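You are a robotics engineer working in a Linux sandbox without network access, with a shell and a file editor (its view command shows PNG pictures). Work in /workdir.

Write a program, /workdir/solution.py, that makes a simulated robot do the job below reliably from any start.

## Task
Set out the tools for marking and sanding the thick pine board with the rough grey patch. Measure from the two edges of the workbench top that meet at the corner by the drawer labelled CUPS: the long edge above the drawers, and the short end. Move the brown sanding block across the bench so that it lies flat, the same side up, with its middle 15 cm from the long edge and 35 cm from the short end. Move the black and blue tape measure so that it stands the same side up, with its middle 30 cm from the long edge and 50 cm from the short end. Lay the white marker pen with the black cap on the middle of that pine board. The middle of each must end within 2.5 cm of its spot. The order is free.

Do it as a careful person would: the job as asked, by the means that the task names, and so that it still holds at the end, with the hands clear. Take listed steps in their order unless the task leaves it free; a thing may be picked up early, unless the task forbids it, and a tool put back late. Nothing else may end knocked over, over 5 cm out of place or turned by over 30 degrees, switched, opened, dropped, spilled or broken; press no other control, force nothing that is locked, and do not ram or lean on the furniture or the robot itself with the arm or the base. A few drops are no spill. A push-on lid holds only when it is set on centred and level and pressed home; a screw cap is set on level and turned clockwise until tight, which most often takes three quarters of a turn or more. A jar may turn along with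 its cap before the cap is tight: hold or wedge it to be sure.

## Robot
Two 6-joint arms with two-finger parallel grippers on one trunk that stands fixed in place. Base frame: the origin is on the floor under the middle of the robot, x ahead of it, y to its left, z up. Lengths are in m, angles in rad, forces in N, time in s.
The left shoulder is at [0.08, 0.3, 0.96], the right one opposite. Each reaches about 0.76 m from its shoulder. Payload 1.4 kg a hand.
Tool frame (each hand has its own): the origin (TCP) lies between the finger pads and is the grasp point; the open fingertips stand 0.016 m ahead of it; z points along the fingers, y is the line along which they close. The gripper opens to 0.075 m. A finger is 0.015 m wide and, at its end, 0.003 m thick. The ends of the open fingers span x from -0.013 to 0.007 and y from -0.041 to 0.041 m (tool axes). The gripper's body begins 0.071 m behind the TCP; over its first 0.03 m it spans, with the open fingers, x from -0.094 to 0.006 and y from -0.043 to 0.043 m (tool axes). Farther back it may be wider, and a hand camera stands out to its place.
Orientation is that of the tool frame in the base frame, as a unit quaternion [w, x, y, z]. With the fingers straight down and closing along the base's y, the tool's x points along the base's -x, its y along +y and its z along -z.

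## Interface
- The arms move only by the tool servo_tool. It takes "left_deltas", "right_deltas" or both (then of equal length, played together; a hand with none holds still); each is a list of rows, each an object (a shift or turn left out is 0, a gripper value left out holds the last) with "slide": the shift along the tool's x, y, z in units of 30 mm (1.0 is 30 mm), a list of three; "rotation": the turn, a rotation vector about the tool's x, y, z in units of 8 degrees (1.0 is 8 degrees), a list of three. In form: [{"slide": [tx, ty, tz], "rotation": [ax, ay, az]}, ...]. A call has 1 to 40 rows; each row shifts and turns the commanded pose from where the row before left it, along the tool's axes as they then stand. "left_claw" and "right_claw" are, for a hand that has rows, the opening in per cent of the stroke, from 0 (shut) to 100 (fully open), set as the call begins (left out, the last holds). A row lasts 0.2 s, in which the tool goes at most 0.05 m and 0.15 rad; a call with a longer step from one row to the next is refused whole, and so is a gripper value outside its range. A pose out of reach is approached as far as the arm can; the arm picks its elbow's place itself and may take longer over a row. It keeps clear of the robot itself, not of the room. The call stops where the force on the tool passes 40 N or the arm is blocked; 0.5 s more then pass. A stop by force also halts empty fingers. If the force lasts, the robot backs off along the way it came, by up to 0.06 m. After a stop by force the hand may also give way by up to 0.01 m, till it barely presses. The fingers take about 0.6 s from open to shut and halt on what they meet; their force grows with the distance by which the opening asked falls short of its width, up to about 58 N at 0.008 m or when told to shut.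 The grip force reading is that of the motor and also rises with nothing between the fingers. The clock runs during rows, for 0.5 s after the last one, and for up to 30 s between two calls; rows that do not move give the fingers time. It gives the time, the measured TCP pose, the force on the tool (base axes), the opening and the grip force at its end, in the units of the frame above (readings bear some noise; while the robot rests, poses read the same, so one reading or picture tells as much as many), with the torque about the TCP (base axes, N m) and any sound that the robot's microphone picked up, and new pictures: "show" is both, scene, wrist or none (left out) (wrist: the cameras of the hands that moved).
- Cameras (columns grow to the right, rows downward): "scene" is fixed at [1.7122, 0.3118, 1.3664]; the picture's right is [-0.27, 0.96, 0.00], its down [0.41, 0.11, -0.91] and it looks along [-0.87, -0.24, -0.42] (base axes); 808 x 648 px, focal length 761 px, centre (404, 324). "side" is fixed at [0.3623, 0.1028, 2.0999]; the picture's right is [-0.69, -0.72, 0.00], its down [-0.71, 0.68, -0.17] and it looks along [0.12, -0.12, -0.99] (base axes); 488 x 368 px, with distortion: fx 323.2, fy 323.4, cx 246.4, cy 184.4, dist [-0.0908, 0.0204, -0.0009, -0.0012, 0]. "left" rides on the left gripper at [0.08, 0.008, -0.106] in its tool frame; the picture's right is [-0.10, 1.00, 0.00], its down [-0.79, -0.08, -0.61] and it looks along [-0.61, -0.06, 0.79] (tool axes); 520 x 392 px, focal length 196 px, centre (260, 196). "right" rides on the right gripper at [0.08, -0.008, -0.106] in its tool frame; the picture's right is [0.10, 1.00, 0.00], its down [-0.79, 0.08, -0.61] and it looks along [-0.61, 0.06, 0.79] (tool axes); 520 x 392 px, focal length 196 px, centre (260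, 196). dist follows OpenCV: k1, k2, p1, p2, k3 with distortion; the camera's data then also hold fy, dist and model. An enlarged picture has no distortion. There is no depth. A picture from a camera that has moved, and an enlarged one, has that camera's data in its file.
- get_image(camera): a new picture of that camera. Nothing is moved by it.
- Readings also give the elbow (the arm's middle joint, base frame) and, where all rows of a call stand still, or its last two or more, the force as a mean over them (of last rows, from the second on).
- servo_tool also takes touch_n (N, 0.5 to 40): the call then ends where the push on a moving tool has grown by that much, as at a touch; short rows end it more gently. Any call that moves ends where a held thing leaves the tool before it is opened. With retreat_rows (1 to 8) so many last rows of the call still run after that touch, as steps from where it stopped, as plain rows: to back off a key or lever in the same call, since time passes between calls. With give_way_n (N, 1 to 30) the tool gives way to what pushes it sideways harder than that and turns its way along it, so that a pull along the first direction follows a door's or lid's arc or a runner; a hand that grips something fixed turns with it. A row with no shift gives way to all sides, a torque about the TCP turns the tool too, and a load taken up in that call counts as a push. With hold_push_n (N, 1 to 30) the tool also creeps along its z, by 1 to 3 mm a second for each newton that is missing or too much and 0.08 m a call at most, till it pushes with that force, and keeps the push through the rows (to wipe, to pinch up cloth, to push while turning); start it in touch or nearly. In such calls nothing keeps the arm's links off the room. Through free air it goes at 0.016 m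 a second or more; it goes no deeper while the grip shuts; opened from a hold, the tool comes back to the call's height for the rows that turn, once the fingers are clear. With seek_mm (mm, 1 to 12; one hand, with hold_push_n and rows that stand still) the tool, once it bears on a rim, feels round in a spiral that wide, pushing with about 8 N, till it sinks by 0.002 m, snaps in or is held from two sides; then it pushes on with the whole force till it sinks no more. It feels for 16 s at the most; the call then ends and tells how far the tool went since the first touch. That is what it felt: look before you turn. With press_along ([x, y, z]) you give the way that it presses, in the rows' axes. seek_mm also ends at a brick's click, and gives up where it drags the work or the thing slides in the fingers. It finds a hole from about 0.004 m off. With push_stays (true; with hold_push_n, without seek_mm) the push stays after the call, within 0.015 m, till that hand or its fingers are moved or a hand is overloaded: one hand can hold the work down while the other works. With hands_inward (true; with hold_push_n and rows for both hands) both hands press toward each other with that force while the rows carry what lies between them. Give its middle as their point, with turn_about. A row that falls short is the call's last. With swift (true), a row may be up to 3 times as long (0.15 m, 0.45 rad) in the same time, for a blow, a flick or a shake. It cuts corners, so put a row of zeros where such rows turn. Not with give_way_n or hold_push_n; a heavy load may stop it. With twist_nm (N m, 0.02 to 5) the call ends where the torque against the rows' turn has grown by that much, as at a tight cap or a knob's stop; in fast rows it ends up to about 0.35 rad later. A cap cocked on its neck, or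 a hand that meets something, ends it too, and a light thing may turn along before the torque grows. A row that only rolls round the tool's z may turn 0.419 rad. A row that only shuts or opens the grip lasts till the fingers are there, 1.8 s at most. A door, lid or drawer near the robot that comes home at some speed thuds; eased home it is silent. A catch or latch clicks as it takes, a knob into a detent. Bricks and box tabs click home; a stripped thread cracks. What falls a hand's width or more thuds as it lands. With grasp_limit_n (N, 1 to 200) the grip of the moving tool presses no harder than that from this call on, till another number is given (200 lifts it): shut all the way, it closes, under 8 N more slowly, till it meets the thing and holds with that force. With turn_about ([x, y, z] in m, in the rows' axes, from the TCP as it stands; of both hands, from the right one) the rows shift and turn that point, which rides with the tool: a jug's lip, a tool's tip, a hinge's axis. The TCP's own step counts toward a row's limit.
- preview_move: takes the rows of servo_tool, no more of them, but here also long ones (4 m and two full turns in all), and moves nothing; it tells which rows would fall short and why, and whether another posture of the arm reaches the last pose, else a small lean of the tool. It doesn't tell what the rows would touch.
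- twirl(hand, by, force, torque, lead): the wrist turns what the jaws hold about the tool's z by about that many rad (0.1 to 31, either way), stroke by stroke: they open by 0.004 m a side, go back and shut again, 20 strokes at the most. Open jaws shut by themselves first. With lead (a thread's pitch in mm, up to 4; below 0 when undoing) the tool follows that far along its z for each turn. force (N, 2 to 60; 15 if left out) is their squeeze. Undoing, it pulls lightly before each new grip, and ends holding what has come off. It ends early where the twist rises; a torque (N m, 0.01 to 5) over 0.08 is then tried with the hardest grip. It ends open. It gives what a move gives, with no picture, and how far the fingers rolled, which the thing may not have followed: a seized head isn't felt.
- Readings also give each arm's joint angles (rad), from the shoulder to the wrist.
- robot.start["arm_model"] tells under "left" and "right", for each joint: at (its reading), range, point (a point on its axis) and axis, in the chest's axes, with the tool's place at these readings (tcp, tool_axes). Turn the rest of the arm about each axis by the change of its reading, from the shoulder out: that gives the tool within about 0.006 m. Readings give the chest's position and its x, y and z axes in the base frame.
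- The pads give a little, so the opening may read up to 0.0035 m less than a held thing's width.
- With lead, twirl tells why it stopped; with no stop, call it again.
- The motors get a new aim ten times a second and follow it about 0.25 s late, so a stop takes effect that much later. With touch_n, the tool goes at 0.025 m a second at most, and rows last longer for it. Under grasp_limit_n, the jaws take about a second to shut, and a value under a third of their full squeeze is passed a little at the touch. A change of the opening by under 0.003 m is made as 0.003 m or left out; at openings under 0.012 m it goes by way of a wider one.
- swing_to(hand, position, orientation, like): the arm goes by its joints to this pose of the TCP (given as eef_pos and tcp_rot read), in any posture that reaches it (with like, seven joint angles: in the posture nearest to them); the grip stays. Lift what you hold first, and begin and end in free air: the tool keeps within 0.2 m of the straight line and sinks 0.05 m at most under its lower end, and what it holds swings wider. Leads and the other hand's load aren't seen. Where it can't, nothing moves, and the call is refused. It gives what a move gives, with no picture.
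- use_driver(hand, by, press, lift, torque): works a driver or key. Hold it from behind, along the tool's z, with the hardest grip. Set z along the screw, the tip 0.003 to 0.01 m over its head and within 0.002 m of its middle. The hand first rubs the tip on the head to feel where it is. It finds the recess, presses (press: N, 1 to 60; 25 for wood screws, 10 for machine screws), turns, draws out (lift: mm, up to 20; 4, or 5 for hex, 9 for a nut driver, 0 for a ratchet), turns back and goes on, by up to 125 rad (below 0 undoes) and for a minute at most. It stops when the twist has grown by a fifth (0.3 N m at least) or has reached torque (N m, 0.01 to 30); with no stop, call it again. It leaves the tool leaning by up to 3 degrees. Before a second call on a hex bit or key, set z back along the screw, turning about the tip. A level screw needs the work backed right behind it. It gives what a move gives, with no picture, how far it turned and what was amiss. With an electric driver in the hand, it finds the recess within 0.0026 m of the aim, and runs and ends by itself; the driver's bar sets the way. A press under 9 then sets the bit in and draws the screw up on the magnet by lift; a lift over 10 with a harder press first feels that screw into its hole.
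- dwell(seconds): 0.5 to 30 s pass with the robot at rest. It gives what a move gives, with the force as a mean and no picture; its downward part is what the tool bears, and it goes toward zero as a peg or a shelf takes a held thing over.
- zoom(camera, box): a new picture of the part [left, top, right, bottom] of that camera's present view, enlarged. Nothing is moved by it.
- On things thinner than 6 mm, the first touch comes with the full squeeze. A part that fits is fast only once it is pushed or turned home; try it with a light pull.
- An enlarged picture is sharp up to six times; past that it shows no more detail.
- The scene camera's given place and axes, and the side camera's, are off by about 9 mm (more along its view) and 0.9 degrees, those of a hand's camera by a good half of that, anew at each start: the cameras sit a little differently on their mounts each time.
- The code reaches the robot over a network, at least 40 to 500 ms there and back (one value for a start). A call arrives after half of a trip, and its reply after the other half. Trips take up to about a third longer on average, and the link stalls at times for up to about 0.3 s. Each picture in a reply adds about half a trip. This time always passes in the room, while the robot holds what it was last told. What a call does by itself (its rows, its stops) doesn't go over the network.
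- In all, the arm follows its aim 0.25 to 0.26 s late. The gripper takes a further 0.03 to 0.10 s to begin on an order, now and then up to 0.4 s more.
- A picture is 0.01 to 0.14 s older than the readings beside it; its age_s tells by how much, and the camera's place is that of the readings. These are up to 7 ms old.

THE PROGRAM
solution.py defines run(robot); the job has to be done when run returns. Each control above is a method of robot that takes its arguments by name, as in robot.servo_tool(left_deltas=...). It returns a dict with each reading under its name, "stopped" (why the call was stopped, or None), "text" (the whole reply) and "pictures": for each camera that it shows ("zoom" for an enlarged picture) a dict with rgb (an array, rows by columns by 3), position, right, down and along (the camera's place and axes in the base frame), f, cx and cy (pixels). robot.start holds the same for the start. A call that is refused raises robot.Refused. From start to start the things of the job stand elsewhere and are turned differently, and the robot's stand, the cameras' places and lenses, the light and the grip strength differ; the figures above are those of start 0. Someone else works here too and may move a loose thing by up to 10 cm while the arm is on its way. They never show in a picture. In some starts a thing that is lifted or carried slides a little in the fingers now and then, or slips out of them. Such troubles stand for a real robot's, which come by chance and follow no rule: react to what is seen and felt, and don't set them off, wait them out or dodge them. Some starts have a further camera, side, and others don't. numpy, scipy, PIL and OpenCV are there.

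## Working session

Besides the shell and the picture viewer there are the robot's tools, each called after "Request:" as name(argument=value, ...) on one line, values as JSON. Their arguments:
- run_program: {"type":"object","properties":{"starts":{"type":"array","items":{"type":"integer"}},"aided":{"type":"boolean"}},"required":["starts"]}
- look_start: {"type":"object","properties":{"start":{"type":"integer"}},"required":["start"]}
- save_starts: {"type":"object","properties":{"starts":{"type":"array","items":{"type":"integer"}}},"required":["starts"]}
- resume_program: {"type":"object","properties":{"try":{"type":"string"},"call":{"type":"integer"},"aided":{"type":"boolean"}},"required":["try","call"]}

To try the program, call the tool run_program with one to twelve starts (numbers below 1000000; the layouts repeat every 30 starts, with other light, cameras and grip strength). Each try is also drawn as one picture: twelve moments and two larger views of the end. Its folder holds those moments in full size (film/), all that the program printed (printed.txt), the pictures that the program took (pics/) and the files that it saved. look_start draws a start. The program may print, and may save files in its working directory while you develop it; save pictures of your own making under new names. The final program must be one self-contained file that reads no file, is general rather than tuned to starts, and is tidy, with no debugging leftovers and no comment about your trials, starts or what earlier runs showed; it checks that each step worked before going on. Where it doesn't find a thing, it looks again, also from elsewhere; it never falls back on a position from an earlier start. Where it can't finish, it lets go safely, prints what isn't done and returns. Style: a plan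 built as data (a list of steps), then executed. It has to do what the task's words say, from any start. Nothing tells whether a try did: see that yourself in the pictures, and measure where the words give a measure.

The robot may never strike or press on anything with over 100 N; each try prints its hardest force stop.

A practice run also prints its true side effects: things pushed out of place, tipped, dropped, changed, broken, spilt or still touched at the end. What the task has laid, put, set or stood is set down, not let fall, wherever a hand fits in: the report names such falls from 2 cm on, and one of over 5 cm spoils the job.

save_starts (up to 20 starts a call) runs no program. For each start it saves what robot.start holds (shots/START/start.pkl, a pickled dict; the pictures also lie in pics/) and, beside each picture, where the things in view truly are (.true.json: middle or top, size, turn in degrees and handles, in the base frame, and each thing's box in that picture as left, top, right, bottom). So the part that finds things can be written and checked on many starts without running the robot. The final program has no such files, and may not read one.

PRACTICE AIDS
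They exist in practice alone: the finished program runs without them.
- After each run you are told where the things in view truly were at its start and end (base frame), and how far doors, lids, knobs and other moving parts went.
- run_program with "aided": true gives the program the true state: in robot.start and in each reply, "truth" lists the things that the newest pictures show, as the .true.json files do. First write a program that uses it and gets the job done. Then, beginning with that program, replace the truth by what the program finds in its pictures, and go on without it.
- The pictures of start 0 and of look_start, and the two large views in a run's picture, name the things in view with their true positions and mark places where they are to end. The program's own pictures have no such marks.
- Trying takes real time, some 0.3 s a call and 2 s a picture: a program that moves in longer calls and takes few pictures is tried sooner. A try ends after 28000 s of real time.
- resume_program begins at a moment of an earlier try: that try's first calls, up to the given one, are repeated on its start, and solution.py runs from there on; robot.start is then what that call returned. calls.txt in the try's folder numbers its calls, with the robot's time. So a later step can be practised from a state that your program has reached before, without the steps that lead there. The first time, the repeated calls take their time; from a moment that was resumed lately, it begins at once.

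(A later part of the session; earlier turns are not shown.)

Request:
run_program(starts=[510,511,512,513,514,515,516,517,518,519], aided=false)

```text
start 510: the program ran to its end; ended at 314 s after 140 calls; force stops 0; side effects: none; picture: runs/026_start510/film.png
truly, at the start (base frame, m): marker pen middle [0.377, -0.264, 0.909], turned 0.0 degrees; pine board middle [0.641, -0.332, 0.909], turned -124.0 degrees; tape measure middle [0.474, 0.034, 0.933], turned -90.0 degrees; workbench top [0.9, -0.52, 0.9], turned -90.0 degrees; sanding block middle [0.534, 0.125, 0.915], turned 0.0 degrees; workbench end top [0.8, 0.3, 0.9], turned -90.0 degrees; kitchen scale tare button middle [0.394, 0.335, 0.919], slid to -0.0 (shut 0.0, open 0.002); kitchen scale middle [0.48, 0.39, 0.909], turned -90.0 degrees; cups drawer middle [0.514, 0.184, 0.746], slid to 0.0 (shut 0.0, open 0.33); dial middle [0.68, 0.44, 0.948], turned to 0.0 degrees (shut 0.0, open 355.0); kitchen timer middle [0.68, 0.44, 0.917], turned -75.0 degrees; tools drawer middle [0.514, -0.606, 0.746], slid to 0.0 (shut 0.0, open 0.33)
truly, at the end (base frame, m): marker pen middle [0.644, -0.334, 0.928], turned 0.0 degrees; pine board middle [0.641, -0.333, 0.909], turned -124.0 degrees; tape measure middle [0.611, 0.01, 0.933], turned -119.0 degrees; workbench top [0.9, -0.52, 0.9], turned -90.0 degrees; sanding block middle [0.461, 0.155, 0.915], turned 1.0 degrees; workbench end top [0.8, 0.3, 0.9], turned -90.0 degrees; kitchen scale tare button middle [0.394, 0.335, 0.919], slid to -0.0 (shut 0.0, open 0.002); kitchen scale middle [0.48, 0.39, 0.909], turned -90.0 degrees; dial middle [0.68, 0.44, 0.948], turned to 0.0 degrees (shut 0.0, open 355.0); kitchen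 timer middle [0.68, 0.44, 0.917], turned -75.0 degrees; tools drawer middle [0.514, -0.606, 0.746], slid to 0.0 (shut 0.0, open 0.33)
truly, parts that move: kitchen scale tare button slides from 0 (shut) to 2 (open) mm: -0 at the start, -0 to -0 on the way, -0 at the end; cups drawer slides from 0 (shut) to 330 (open) mm: 0 at the start, 0 to 0 on the way, 0 at the end; dial turns from 0 (shut) to 355 (open) degrees: 0 at the start, 0 to 0 on the way, 0 at the end; tools drawer slides from 0 (shut) to 330 (open) mm: 0 at the start, 0 to 0 on the way, 0 at the end; tape drawer slides from 0 (shut) to 330 (open) mm: 0 at the start, 0 to 0 on the way, 0 at the end
Looking again: the sanding block is no longer where it was.

start 511: the program ran to its end; ended at 255 s after 118 calls; force stops 0; side effects: none; picture: runs/026_start511/film.png
truly, at the start (base frame, m): marker pen middle [0.385, -0.197, 0.909], turned 0.0 degrees; pine board middle [0.618, -0.251, 0.909], turned -32.0 degrees; tape measure middle [0.462, 0.133, 0.933], turned -90.0 degrees; workbench top [0.9, -0.47, 0.9], turned -90.0 degrees; sanding block middle [0.661, 0.17, 0.915], turned 0.0 degrees; workbench end top [0.8, 0.35, 0.9], turned -90.0 degrees; kitchen scale tare button middle [0.394, 0.385, 0.919], slid to -0.0 (shut 0.0, open 0.002); kitchen scale middle [0.48, 0.44, 0.909], turned -90.0 degrees; cups drawer middle [0.514, 0.234, 0.746], slid to 0.0 (shut 0.0, open 0.33); tools drawer middle [0.514, -0.556, 0.746], slid to 0.0 (shut 0.0, open 0.33); dial middle [0.68, 0.49, 0.948], turned to 0.0 degrees (shut 0.0, open 355.0); kitchen timer middle [0.68, 0.49, 0.917], turned -75.0 degrees
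truly, at the end (base frame, m): marker pen middle [0.624, -0.252, 0.928], turned 0.0 degrees; pine board middle [0.618, -0.251, 0.909], turned -32.0 degrees; tape measure middle [0.614, 0.063, 0.933], turned -133.0 degrees; workbench top [0.9, -0.47, 0.9], turned -90.0 degrees; sanding block middle [0.461, 0.205, 0.915], turned 1.0 degrees; workbench end top [0.8, 0.35, 0.9], turned -90.0 degrees; kitchen scale tare button middle [0.394, 0.385, 0.919], slid to -0.0 (shut 0.0, open 0.002); kitchen scale middle [0.48, 0.44, 0.909], turned -90.0 degrees; tools drawer middle [0.514, -0.556, 0.746], slid to 0.0 (shut 0.0, open 0.33); dial middle [0.68, 0.49, 0.948], turned to 0.0 degrees (shut 0.0, open 355.0); kitchen timer middle [0.68, 0.49, 0.917], turned -75.0 degrees
truly, parts that move: kitchen scale tare button slides from 0 (shut) to 2 (open) mm: -0 at the start, -0 to -0 on the way, -0 at the end; cups drawer slides from 0 (shut) to 330 (open) mm: 0 at the start, 0 to 0 on the way, 0 at the end; tools drawer slides from 0 (shut) to 330 (open) mm: 0 at the start, 0 to 0 on the way, 0 at the end; dial turns from 0 (shut) to 355 (open) degrees: 0 at the start, 0 to 0 on the way, 0 at the end; tape drawer slides from 0 (shut) to 330 (open) mm: 0 at the start, 0 to 0 on the way, 0 at the end

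start 512: the program ran to its end; ended at 282 s after 145 calls; force stops 0; side effects: none; picture: runs/026_start512/film.png
truly, at the start (base frame, m): marker pen middle [0.418, -0.228, 0.909], turned 0.0 degrees; pine board middle [0.64, -0.244, 0.909], turned -167.0 degrees; tape measure middle [0.535, 0.034, 0.933], turned -90.0 degrees; workbench top [0.9, -0.47, 0.9], turned -90.0 degrees; sanding block middle [0.623, 0.222, 0.915], turned 0.0 degrees; workbench end top [0.8, 0.35, 0.9], turned -90.0 degrees; kitchen scale tare button middle [0.394, 0.385, 0.919], slid to -0.0 (shut 0.0, open 0.002); kitchen scale middle [0.48, 0.44, 0.909], turned -90.0 degrees; cups drawer middle [0.514, 0.234, 0.746], slid to 0.0 (shut 0.0, open 0.33); tools drawer middle [0.514, -0.556, 0.746], slid to 0.0 (shut 0.0, open 0.33); dial middle [0.68, 0.49, 0.948], turned to 0.0 degrees (shut 0.0, open 355.0); kitchen timer middle [0.68, 0.49, 0.917], turned -75.0 degrees
truly, at the end (base frame, m): marker pen middle [0.642, -0.248, 0.928], turned 1.0 degrees; pine board middle [0.64, -0.245, 0.909], turned -167.0 degrees; tape measure middle [0.611, 0.054, 0.933], turned -61.0 degrees; workbench top [0.9, -0.47, 0.9], turned -90.0 degrees; sanding block middle [0.464, 0.207, 0.915], turned 0.0 degrees; workbench end top [0.8, 0.35, 0.9], turned -90.0 degrees; kitchen scale tare button middle [0.394, 0.385, 0.919], slid to -0.0 (shut 0.0, open 0.002); kitchen scale middle [0.48, 0.44, 0.909], turned -90.0 degrees; dial middle [0.68, 0.49, 0.948], turned to 0.0 degrees (shut 0.0, open 355.0); tools drawer middle [0.514, -0.556, 0.746], slid to 0.0 (shut 0.0, open 0.33); kitchen timer middle [0.68, 0.49, 0.917], turned -75.0 degrees
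truly, parts that move: kitchen scale tare button slides from 0 (shut) to 2 (open) mm: -0 at the start, -0 to -0 on the way, -0 at the end; cups drawer slides from 0 (shut) to 330 (open) mm: 0 at the start, 0 to 0 on the way, 0 at the end; tools drawer slides from 0 (shut) to 330 (open) mm: 0 at the start, 0 to 0 on the way, 0 at the end; dial turns from 0 (shut) to 355 (open) degrees: 0 at the start, 0 to 0 on the way, 0 at the end; tape drawer slides from 0 (shut) to 330 (open) mm: 0 at the start, 0 to 0 on the way, 0 at the end
Looking again: the sanding block is no longer where it was.

start 513: the program ran to its end; ended at 219 s after 117 calls; force stops 0; side effects: none; picture: runs/026_start513/film.png
truly, at the start (base frame, m): marker pen middle [0.506, -0.231, 0.909], turned 0.0 degrees; pine board middle [0.611, -0.367, 0.909], turned -174.0 degrees; tape measure middle [0.472, -0.1, 0.933], turned -90.0 degrees; workbench top [0.9, -0.52, 0.9], turned -90.0 degrees; sanding block middle [0.65, 0.163, 0.915], turned 0.0 degrees; workbench end top [0.8, 0.3, 0.9], turned -90.0 degrees; kitchen scale tare button middle [0.394, 0.335, 0.919], slid to -0.0 (shut 0.0, open 0.002); kitchen scale middle [0.48, 0.39, 0.909], turned -90.0 degrees; cups drawer middle [0.514, 0.184, 0.746], slid to 0.0 (shut 0.0, open 0.33); dial middle [0.68, 0.44, 0.948], turned to 0.0 degrees (shut 0.0, open 355.0); kitchen timer middle [0.68, 0.44, 0.917], turned -75.0 degrees; tools drawer middle [0.514, -0.606, 0.746], slid to 0.0 (shut 0.0, open 0.33)
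truly, at the end (base frame, m): marker pen middle [0.614, -0.37, 0.928], turned 0.0 degrees; pine board middle [0.611, -0.367, 0.909], turned -174.0 degrees; tape measure middle [0.614, 0.002, 0.933], turned -60.0 degrees; workbench top [0.9, -0.52, 0.9], turned -90.0 degrees; sanding block middle [0.462, 0.157, 0.915], turned 1.0 degrees; workbench end top [0.8, 0.3, 0.9], turned -90.0 degrees; kitchen scale tare button middle [0.394, 0.335, 0.919], slid to -0.0 (shut 0.0, open 0.002); kitchen scale middle [0.48, 0.39, 0.909], turned -90.0 degrees; dial middle [0.68, 0.44, 0.948], turned to 0.0 degrees (shut 0.0, open 355.0); kitchen timer middle [0.68, 0.44, 0.917], turned -75.0 degrees; tools drawer middle [0.514, -0.606, 0.746], slid to 0.0 (shut 0.0, open 0.33)
truly, parts that move: kitchen scale tare button slides from 0 (shut) to 2 (open) mm: -0 at the start, -0 to -0 on the way, -0 at the end; cups drawer slides from 0 (shut) to 330 (open) mm: 0 at the start, 0 to 0 on the way, 0 at the end; dial turns from 0 (shut) to 355 (open) degrees: 0 at the start, 0 to 0 on the way, 0 at the end; tools drawer slides from 0 (shut) to 330 (open) mm: 0 at the start, 0 to 0 on the way, 0 at the end; tape drawer slides from 0 (shut) to 330 (open) mm: 0 at the start, 0 to 0 on the way, 0 at the end

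start 514: the program ran to its end; ended at 343 s after 161 calls; force stops 0; side effects: none; picture: runs/026_start514/film.png
truly, at the start (base frame, m): marker pen middle [0.502, -0.139, 0.909], turned 0.0 degrees; pine board middle [0.665, -0.284, 0.909], turned -165.0 degrees; tape measure middle [0.452, 0.03, 0.933], turned -90.0 degrees; workbench top [0.9, -0.52, 0.9], turned -90.0 degrees; sanding block middle [0.664, 0.213, 0.915], turned 0.0 degrees; workbench end top [0.8, 0.3, 0.9], turned -90.0 degrees; kitchen scale tare button middle [0.394, 0.335, 0.919], slid to -0.0 (shut 0.0, open 0.002); kitchen scale middle [0.48, 0.39, 0.909], turned -90.0 degrees; cups drawer middle [0.514, 0.184, 0.746], slid to 0.0 (shut 0.0, open 0.33); dial middle [0.68, 0.44, 0.948], turned to 0.0 degrees (shut 0.0, open 355.0); kitchen timer middle [0.68, 0.44, 0.917], turned -75.0 degrees; tools drawer middle [0.514, -0.606, 0.746], slid to 0.0 (shut 0.0, open 0.33)
truly, at the end (base frame, m): marker pen middle [0.668, -0.285, 0.927], turned 0.0 degrees; pine board middle [0.665, -0.283, 0.909], turned -165.0 degrees; tape measure middle [0.619, 0.0, 0.933], turned -45.0 degrees; workbench top [0.9, -0.52, 0.9], turned -90.0 degrees; sanding block middle [0.455, 0.159, 0.915], turned 0.0 degrees; workbench end top [0.8, 0.3, 0.9], turned -90.0 degrees; kitchen scale tare button middle [0.394, 0.335, 0.919], slid to -0.0 (shut 0.0, open 0.002); kitchen scale middle [0.48, 0.39, 0.909], turned -90.0 degrees; dial middle [0.68, 0.44, 0.948], turned to 0.0 degrees (shut 0.0, open 355.0); tools drawer middle [0.514, -0.606, 0.746], slid to 0.0 (shut 0.0, open 0.33); kitchen timer middle [0.68, 0.44, 0.917], turned -75.0 degrees
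truly, parts that move: kitchen scale tare button slides from 0 (shut) to 2 (open) mm: -0 at the start, -0 to -0 on the way, -0 at the end; cups drawer slides from 0 (shut) to 330 (open) mm: 0 at the start, 0 to 0 on the way, 0 at the end; dial turns from 0 (shut) to 355 (open) degrees: 0 at the start, 0 to 0 on the way, 0 at the end; tools drawer slides from 0 (shut) to 330 (open) mm: 0 at the start, 0 to 0 on the way, 0 at the end; tape drawer slides from 0 (shut) to 330 (open) mm: 0 at the start, 0 to 0 on the way, 0 at the end
Looking again: the marker pen is not in the fingers.

start 515: the program ran to its end; ended at 443 s after 214 calls; force stops 0; side effects: none; picture: runs/026_start515/film.png
truly, at the start (base frame, m): marker pen middle [0.414, -0.123, 0.909], turned 0.0 degrees; pine board middle [0.687, -0.147, 0.909], turned 63.0 degrees; tape measure middle [0.531, 0.146, 0.933], turned -90.0 degrees; workbench top [0.95, -0.42, 0.9], turned -90.0 degrees; sanding block middle [0.797, 0.33, 0.915], turned 0.0 degrees; workbench end top [0.85, 0.4, 0.9], turned -90.0 degrees; kitchen scale tare button middle [0.444, 0.435, 0.919], slid to -0.0 (shut 0.0, open 0.002); kitchen scale middle [0.53, 0.49, 0.909], turned -90.0 degrees; cups drawer middle [0.564, 0.284, 0.746], slid to 0.0 (shut 0.0, open 0.33); tape drawer middle [0.564, -0.111, 0.746], slid to 0.0 (shut 0.0, open 0.33); tools drawer middle [0.564, -0.506, 0.746], slid to 0.0 (shut 0.0, open 0.33)
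truly, at the end (base frame, m): marker pen middle [0.681, -0.149, 0.928], turned 15.0 degrees; pine board middle [0.688, -0.148, 0.909], turned 63.0 degrees; tape measure middle [0.669, 0.103, 0.933], turned -30.0 degrees; workbench top [0.95, -0.42, 0.9], turned -90.0 degrees; sanding block middle [0.517, 0.258, 0.915], turned 3.0 degrees; workbench end top [0.85, 0.4, 0.9], turned -90.0 degrees; kitchen scale tare button middle [0.444, 0.435, 0.919], slid to -0.0 (shut 0.0, open 0.002); kitchen scale middle [0.53, 0.49, 0.909], turned -90.0 degrees; tools drawer middle [0.564, -0.506, 0.746], slid to 0.0 (shut 0.0, open 0.33)
truly, parts that move: kitchen scale tare button slides from 0 (shut) to 2 (open) mm: -0 at the start, -0 to -0 on the way, -0 at the end; cups drawer slides from 0 (shut) to 330 (open) mm: 0 at the start, 0 to 0 on the way, 0 at the end; tape drawer slides from 0 (shut) to 330 (open) mm: 0 at the start, 0 to 0 on the way, 0 at the end; tools drawer slides from 0 (shut) to 330 (open) mm: 0 at the start, 0 to 0 on the way, 0 at the end; dial turns from 0 (shut) to 355 (open) degrees: 0 at the start, 0 to 0 on the way, 0 at the end
Looking again: the sanding block is no longer where it was.
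Looking again: the marker pen has shifted in the fingers.

start 516: the program ran to its end; ended at 322 s after 151 calls; force stops 0; side effects: none; picture: runs/026_start516/film.png
truly, at the start (base frame, m): marker pen middle [0.459, -0.202, 0.909], turned 0.0 degrees; pine board middle [0.686, -0.132, 0.909], turned 168.0 degrees; tape measure middle [0.491, 0.187, 0.933], turned -90.0 degrees; workbench top [0.95, -0.42, 0.9], turned -90.0 degrees; sanding block middle [0.6, 0.232, 0.915], turned 0.0 degrees; workbench end top [0.85, 0.4, 0.9], turned -90.0 degrees; kitchen scale tare button middle [0.444, 0.435, 0.919], slid to -0.0 (shut 0.0, open 0.002); cups drawer middle [0.564, 0.284, 0.746], slid to 0.0 (shut 0.0, open 0.33); kitchen scale middle [0.53, 0.49, 0.909], turned -90.0 degrees; tape drawer middle [0.564, -0.111, 0.746], slid to 0.0 (shut 0.0, open 0.33); tools drawer middle [0.564, -0.506, 0.746], slid to 0.0 (shut 0.0, open 0.33)
truly, at the end (base frame, m): marker pen middle [0.684, -0.133, 0.928], turned 15.0 degrees; pine board middle [0.686, -0.132, 0.909], turned 168.0 degrees; tape measure middle [0.664, 0.105, 0.933], turned -17.0 degrees; workbench top [0.95, -0.42, 0.9], turned -90.0 degrees; sanding block middle [0.513, 0.255, 0.915], turned 0.0 degrees; workbench end top [0.85, 0.4, 0.9], turned -90.0 degrees; kitchen scale tare button middle [0.444, 0.435, 0.919], slid to -0.0 (shut 0.0, open 0.002); kitchen scale middle [0.53, 0.49, 0.909], turned -90.0 degrees; tools drawer middle [0.564, -0.506, 0.746], slid to 0.0 (shut 0.0, open 0.33)
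truly, parts that move: kitchen scale tare button slides from 0 (shut) to 2 (open) mm: -0 at the start, -0 to -0 on the way, -0 at the end; cups drawer slides from 0 (shut) to 330 (open) mm: 0 at the start, 0 to 0 on the way, 0 at the end; tape drawer slides from 0 (shut) to 330 (open) mm: 0 at the start, 0 to 0 on the way, 0 at the end; tools drawer slides from 0 (shut) to 330 (open) mm: 0 at the start, 0 to 0 on the way, 0 at the end; dial turns from 0 (shut) to 355 (open) degrees: 0 at the start, 0 to 0 on the way, 0 at the end
Looking again: the sanding block is no longer where it was.

start 517: the program ran to its end; ended at 278 s after 117 calls; force stops 0; side effects: none; picture: runs/026_start517/film.png
truly, at the start (base frame, m): marker pen middle [0.42, -0.059, 0.909], turned 0.0 degrees; pine board middle [0.628, -0.249, 0.909], turned -149.0 degrees; tape measure middle [0.45, 0.04, 0.933], turned -90.0 degrees; workbench top [0.9, -0.47, 0.9], turned -90.0 degrees; sanding block middle [0.713, 0.206, 0.915], turned 0.0 degrees; workbench end top [0.8, 0.35, 0.9], turned -90.0 degrees; kitchen scale middle [0.48, 0.44, 0.909], turned -90.0 degrees; cups drawer middle [0.514, 0.234, 0.746], slid to 0.0 (shut 0.0, open 0.33); tools drawer middle [0.514, -0.556, 0.746], slid to 0.0 (shut 0.0, open 0.33); dial middle [0.68, 0.49, 0.948], turned to 0.0 degrees (shut 0.0, open 355.0); kitchen timer middle [0.68, 0.49, 0.917], turned -75.0 degrees
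truly, at the end (base frame, m): marker pen middle [0.629, -0.249, 0.928], turned 0.0 degrees; pine board middle [0.628, -0.25, 0.909], turned -149.0 degrees; tape measure middle [0.616, 0.054, 0.933], turned -59.0 degrees; workbench top [0.9, -0.47, 0.9], turned -90.0 degrees; sanding block middle [0.467, 0.206, 0.915], turned 4.0 degrees; workbench end top [0.8, 0.35, 0.9], turned -90.0 degrees; kitchen scale tare button middle [0.394, 0.385, 0.919], slid to -0.0 (shut 0.0, open 0.002); kitchen scale middle [0.48, 0.44, 0.909], turned -90.0 degrees; tools drawer middle [0.514, -0.556, 0.746], slid to 0.0 (shut 0.0, open 0.33); dial middle [0.68, 0.49, 0.948], turned to 0.0 degrees (shut 0.0, open 355.0); kitchen timer middle [0.68, 0.49, 0.917], turned -75.0 degrees
truly, parts that move: cups drawer slides from 0 (shut) to 330 (open) mm: 0 at the start, 0 to 0 on the way, 0 at the end; tools drawer slides from 0 (shut) to 330 (open) mm: 0 at the start, 0 to 0 on the way, 0 at the end; dial turns from 0 (shut) to 355 (open) degrees: 0 at the start, 0 to 0 on the way, 0 at the end; kitchen scale tare button slides from 0 (shut) to 2 (open) mm: -0 at the start, -0 to -0 on the way, -0 at the end; tape drawer slides from 0 (shut) to 330 (open) mm: 0 at the start, 0 to 0 on the way, 0 at the end

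start 518: the program ran to its end; ended at 234 s after 121 calls; force stops 0; side effects: none; picture: runs/026_start518/film.png
truly, at the start (base frame, m): marker pen middle [0.399, 0.042, 0.909], turned 0.0 degrees; pine board middle [0.576, -0.194, 0.909], turned -17.0 degrees; tape measure middle [0.475, 0.121, 0.933], turned -90.0 degrees; workbench top [0.9, -0.47, 0.9], turned -90.0 degrees; sanding block middle [0.587, 0.188, 0.915], turned 0.0 degrees; workbench end top [0.8, 0.35, 0.9], turned -90.0 degrees; kitchen scale tare button middle [0.394, 0.385, 0.919], slid to -0.0 (shut 0.0, open 0.002); kitchen scale middle [0.48, 0.44, 0.909], turned -90.0 degrees; cups drawer middle [0.514, 0.234, 0.746], slid to 0.0 (shut 0.0, open 0.33); tools drawer middle [0.514, -0.556, 0.746], slid to 0.0 (shut 0.0, open 0.33); dial middle [0.68, 0.49, 0.948], turned to 0.0 degrees (shut 0.0, open 355.0); kitchen timer middle [0.68, 0.49, 0.917], turned -75.0 degrees
truly, at the end (base frame, m): marker pen middle [0.578, -0.197, 0.928], turned 0.0 degrees; pine board middle [0.576, -0.197, 0.909], turned -18.0 degrees; tape measure middle [0.612, 0.062, 0.933], turned -135.0 degrees; workbench top [0.9, -0.47, 0.9], turned -90.0 degrees; sanding block middle [0.456, 0.208, 0.915], turned 1.0 degrees; workbench end top [0.8, 0.35, 0.9], turned -90.0 degrees; kitchen scale tare button middle [0.394, 0.385, 0.919], slid to -0.0 (shut 0.0, open 0.002); kitchen scale middle [0.48, 0.44, 0.909], turned -90.0 degrees; tools drawer middle [0.514, -0.556, 0.746], slid to 0.0 (shut 0.0, open 0.33); dial middle [0.68, 0.49, 0.948], turned to 0.0 degrees (shut 0.0, open 355.0); kitchen timer middle [0.68, 0.49, 0.917], turned -75.0 degrees
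truly, parts that move: kitchen scale tare button slides from 0 (shut) to 2 (open) mm: -0 at the start, -0 to -0 on the way, -0 at the end; cups drawer slides from 0 (shut) to 330 (open) mm: 0 at the start, 0 to 0 on the way, 0 at the end; tools drawer slides from 0 (shut) to 330 (open) mm: 0 at the start, 0 to 0 on the way, 0 at the end; dial turns from 0 (shut) to 355 (open) degrees: 0 at the start, 0 to 0 on the way, 0 at the end; tape drawer slides from 0 (shut) to 330 (open) mm: 0 at the start, 0 to 0 on the way, 0 at the end

start 519: the program ran to its end; ended at 278 s after 139 calls; force stops 0; side effects: none; picture: runs/026_start519/film.png
truly, at the start (base frame, m): marker pen middle [0.465, -0.169, 0.909], turned 0.0 degrees; pine board middle [0.72, -0.316, 0.909], turned -74.0 degrees; tape measure middle [0.499, -0.043, 0.933], turned -90.0 degrees; workbench top [0.95, -0.62, 0.9], turned -90.0 degrees; sanding block middle [0.762, 0.007, 0.915], turned 0.0 degrees; workbench end top [0.85, 0.2, 0.9], turned -90.0 degrees; kitchen scale tare button middle [0.444, 0.235, 0.919], slid to -0.0 (shut 0.0, open 0.002); kitchen scale middle [0.53, 0.29, 0.909], turned -90.0 degrees; tape drawer middle [0.564, -0.311, 0.746], slid to 0.0 (shut 0.0, open 0.33); cups drawer middle [0.564, 0.084, 0.746], slid to 0.0 (shut 0.0, open 0.33); kitchen timer middle [0.73, 0.34, 0.917], turned -75.0 degrees; dial middle [0.73, 0.34, 0.948], turned to 0.0 degrees (shut 0.0, open 355.0)
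truly, at the end (base frame, m): marker pen middle [0.717, -0.317, 0.928], turned 0.0 degrees; pine board middle [0.72, -0.316, 0.909], turned -74.0 degrees; tape measure middle [0.661, -0.091, 0.933], turned -134.0 degrees; workbench top [0.95, -0.62, 0.9], turned -90.0 degrees; sanding block middle [0.514, 0.054, 0.915], turned 1.0 degrees; workbench end top [0.85, 0.2, 0.9], turned -90.0 degrees; kitchen scale tare button middle [0.444, 0.235, 0.919], slid to -0.0 (shut 0.0, open 0.002); kitchen scale middle [0.53, 0.29, 0.909], turned -90.0 degrees
truly, parts that move: kitchen scale tare button slides from 0 (shut) to 2 (open) mm: -0 at the start, -0 to -0 on the way, -0 at the end; tape drawer slides from 0 (shut) to 330 (open) mm: 0 at the start, 0 to 0 on the way, 0 at the end; cups drawer slides from 0 (shut) to 330 (open) mm: 0 at the start, 0 to 0 on the way, 0 at the end; dial turns from 0 (shut) to 355 (open) degrees: 0 at the start, 0 to 0 on the way, 0 at the end
```

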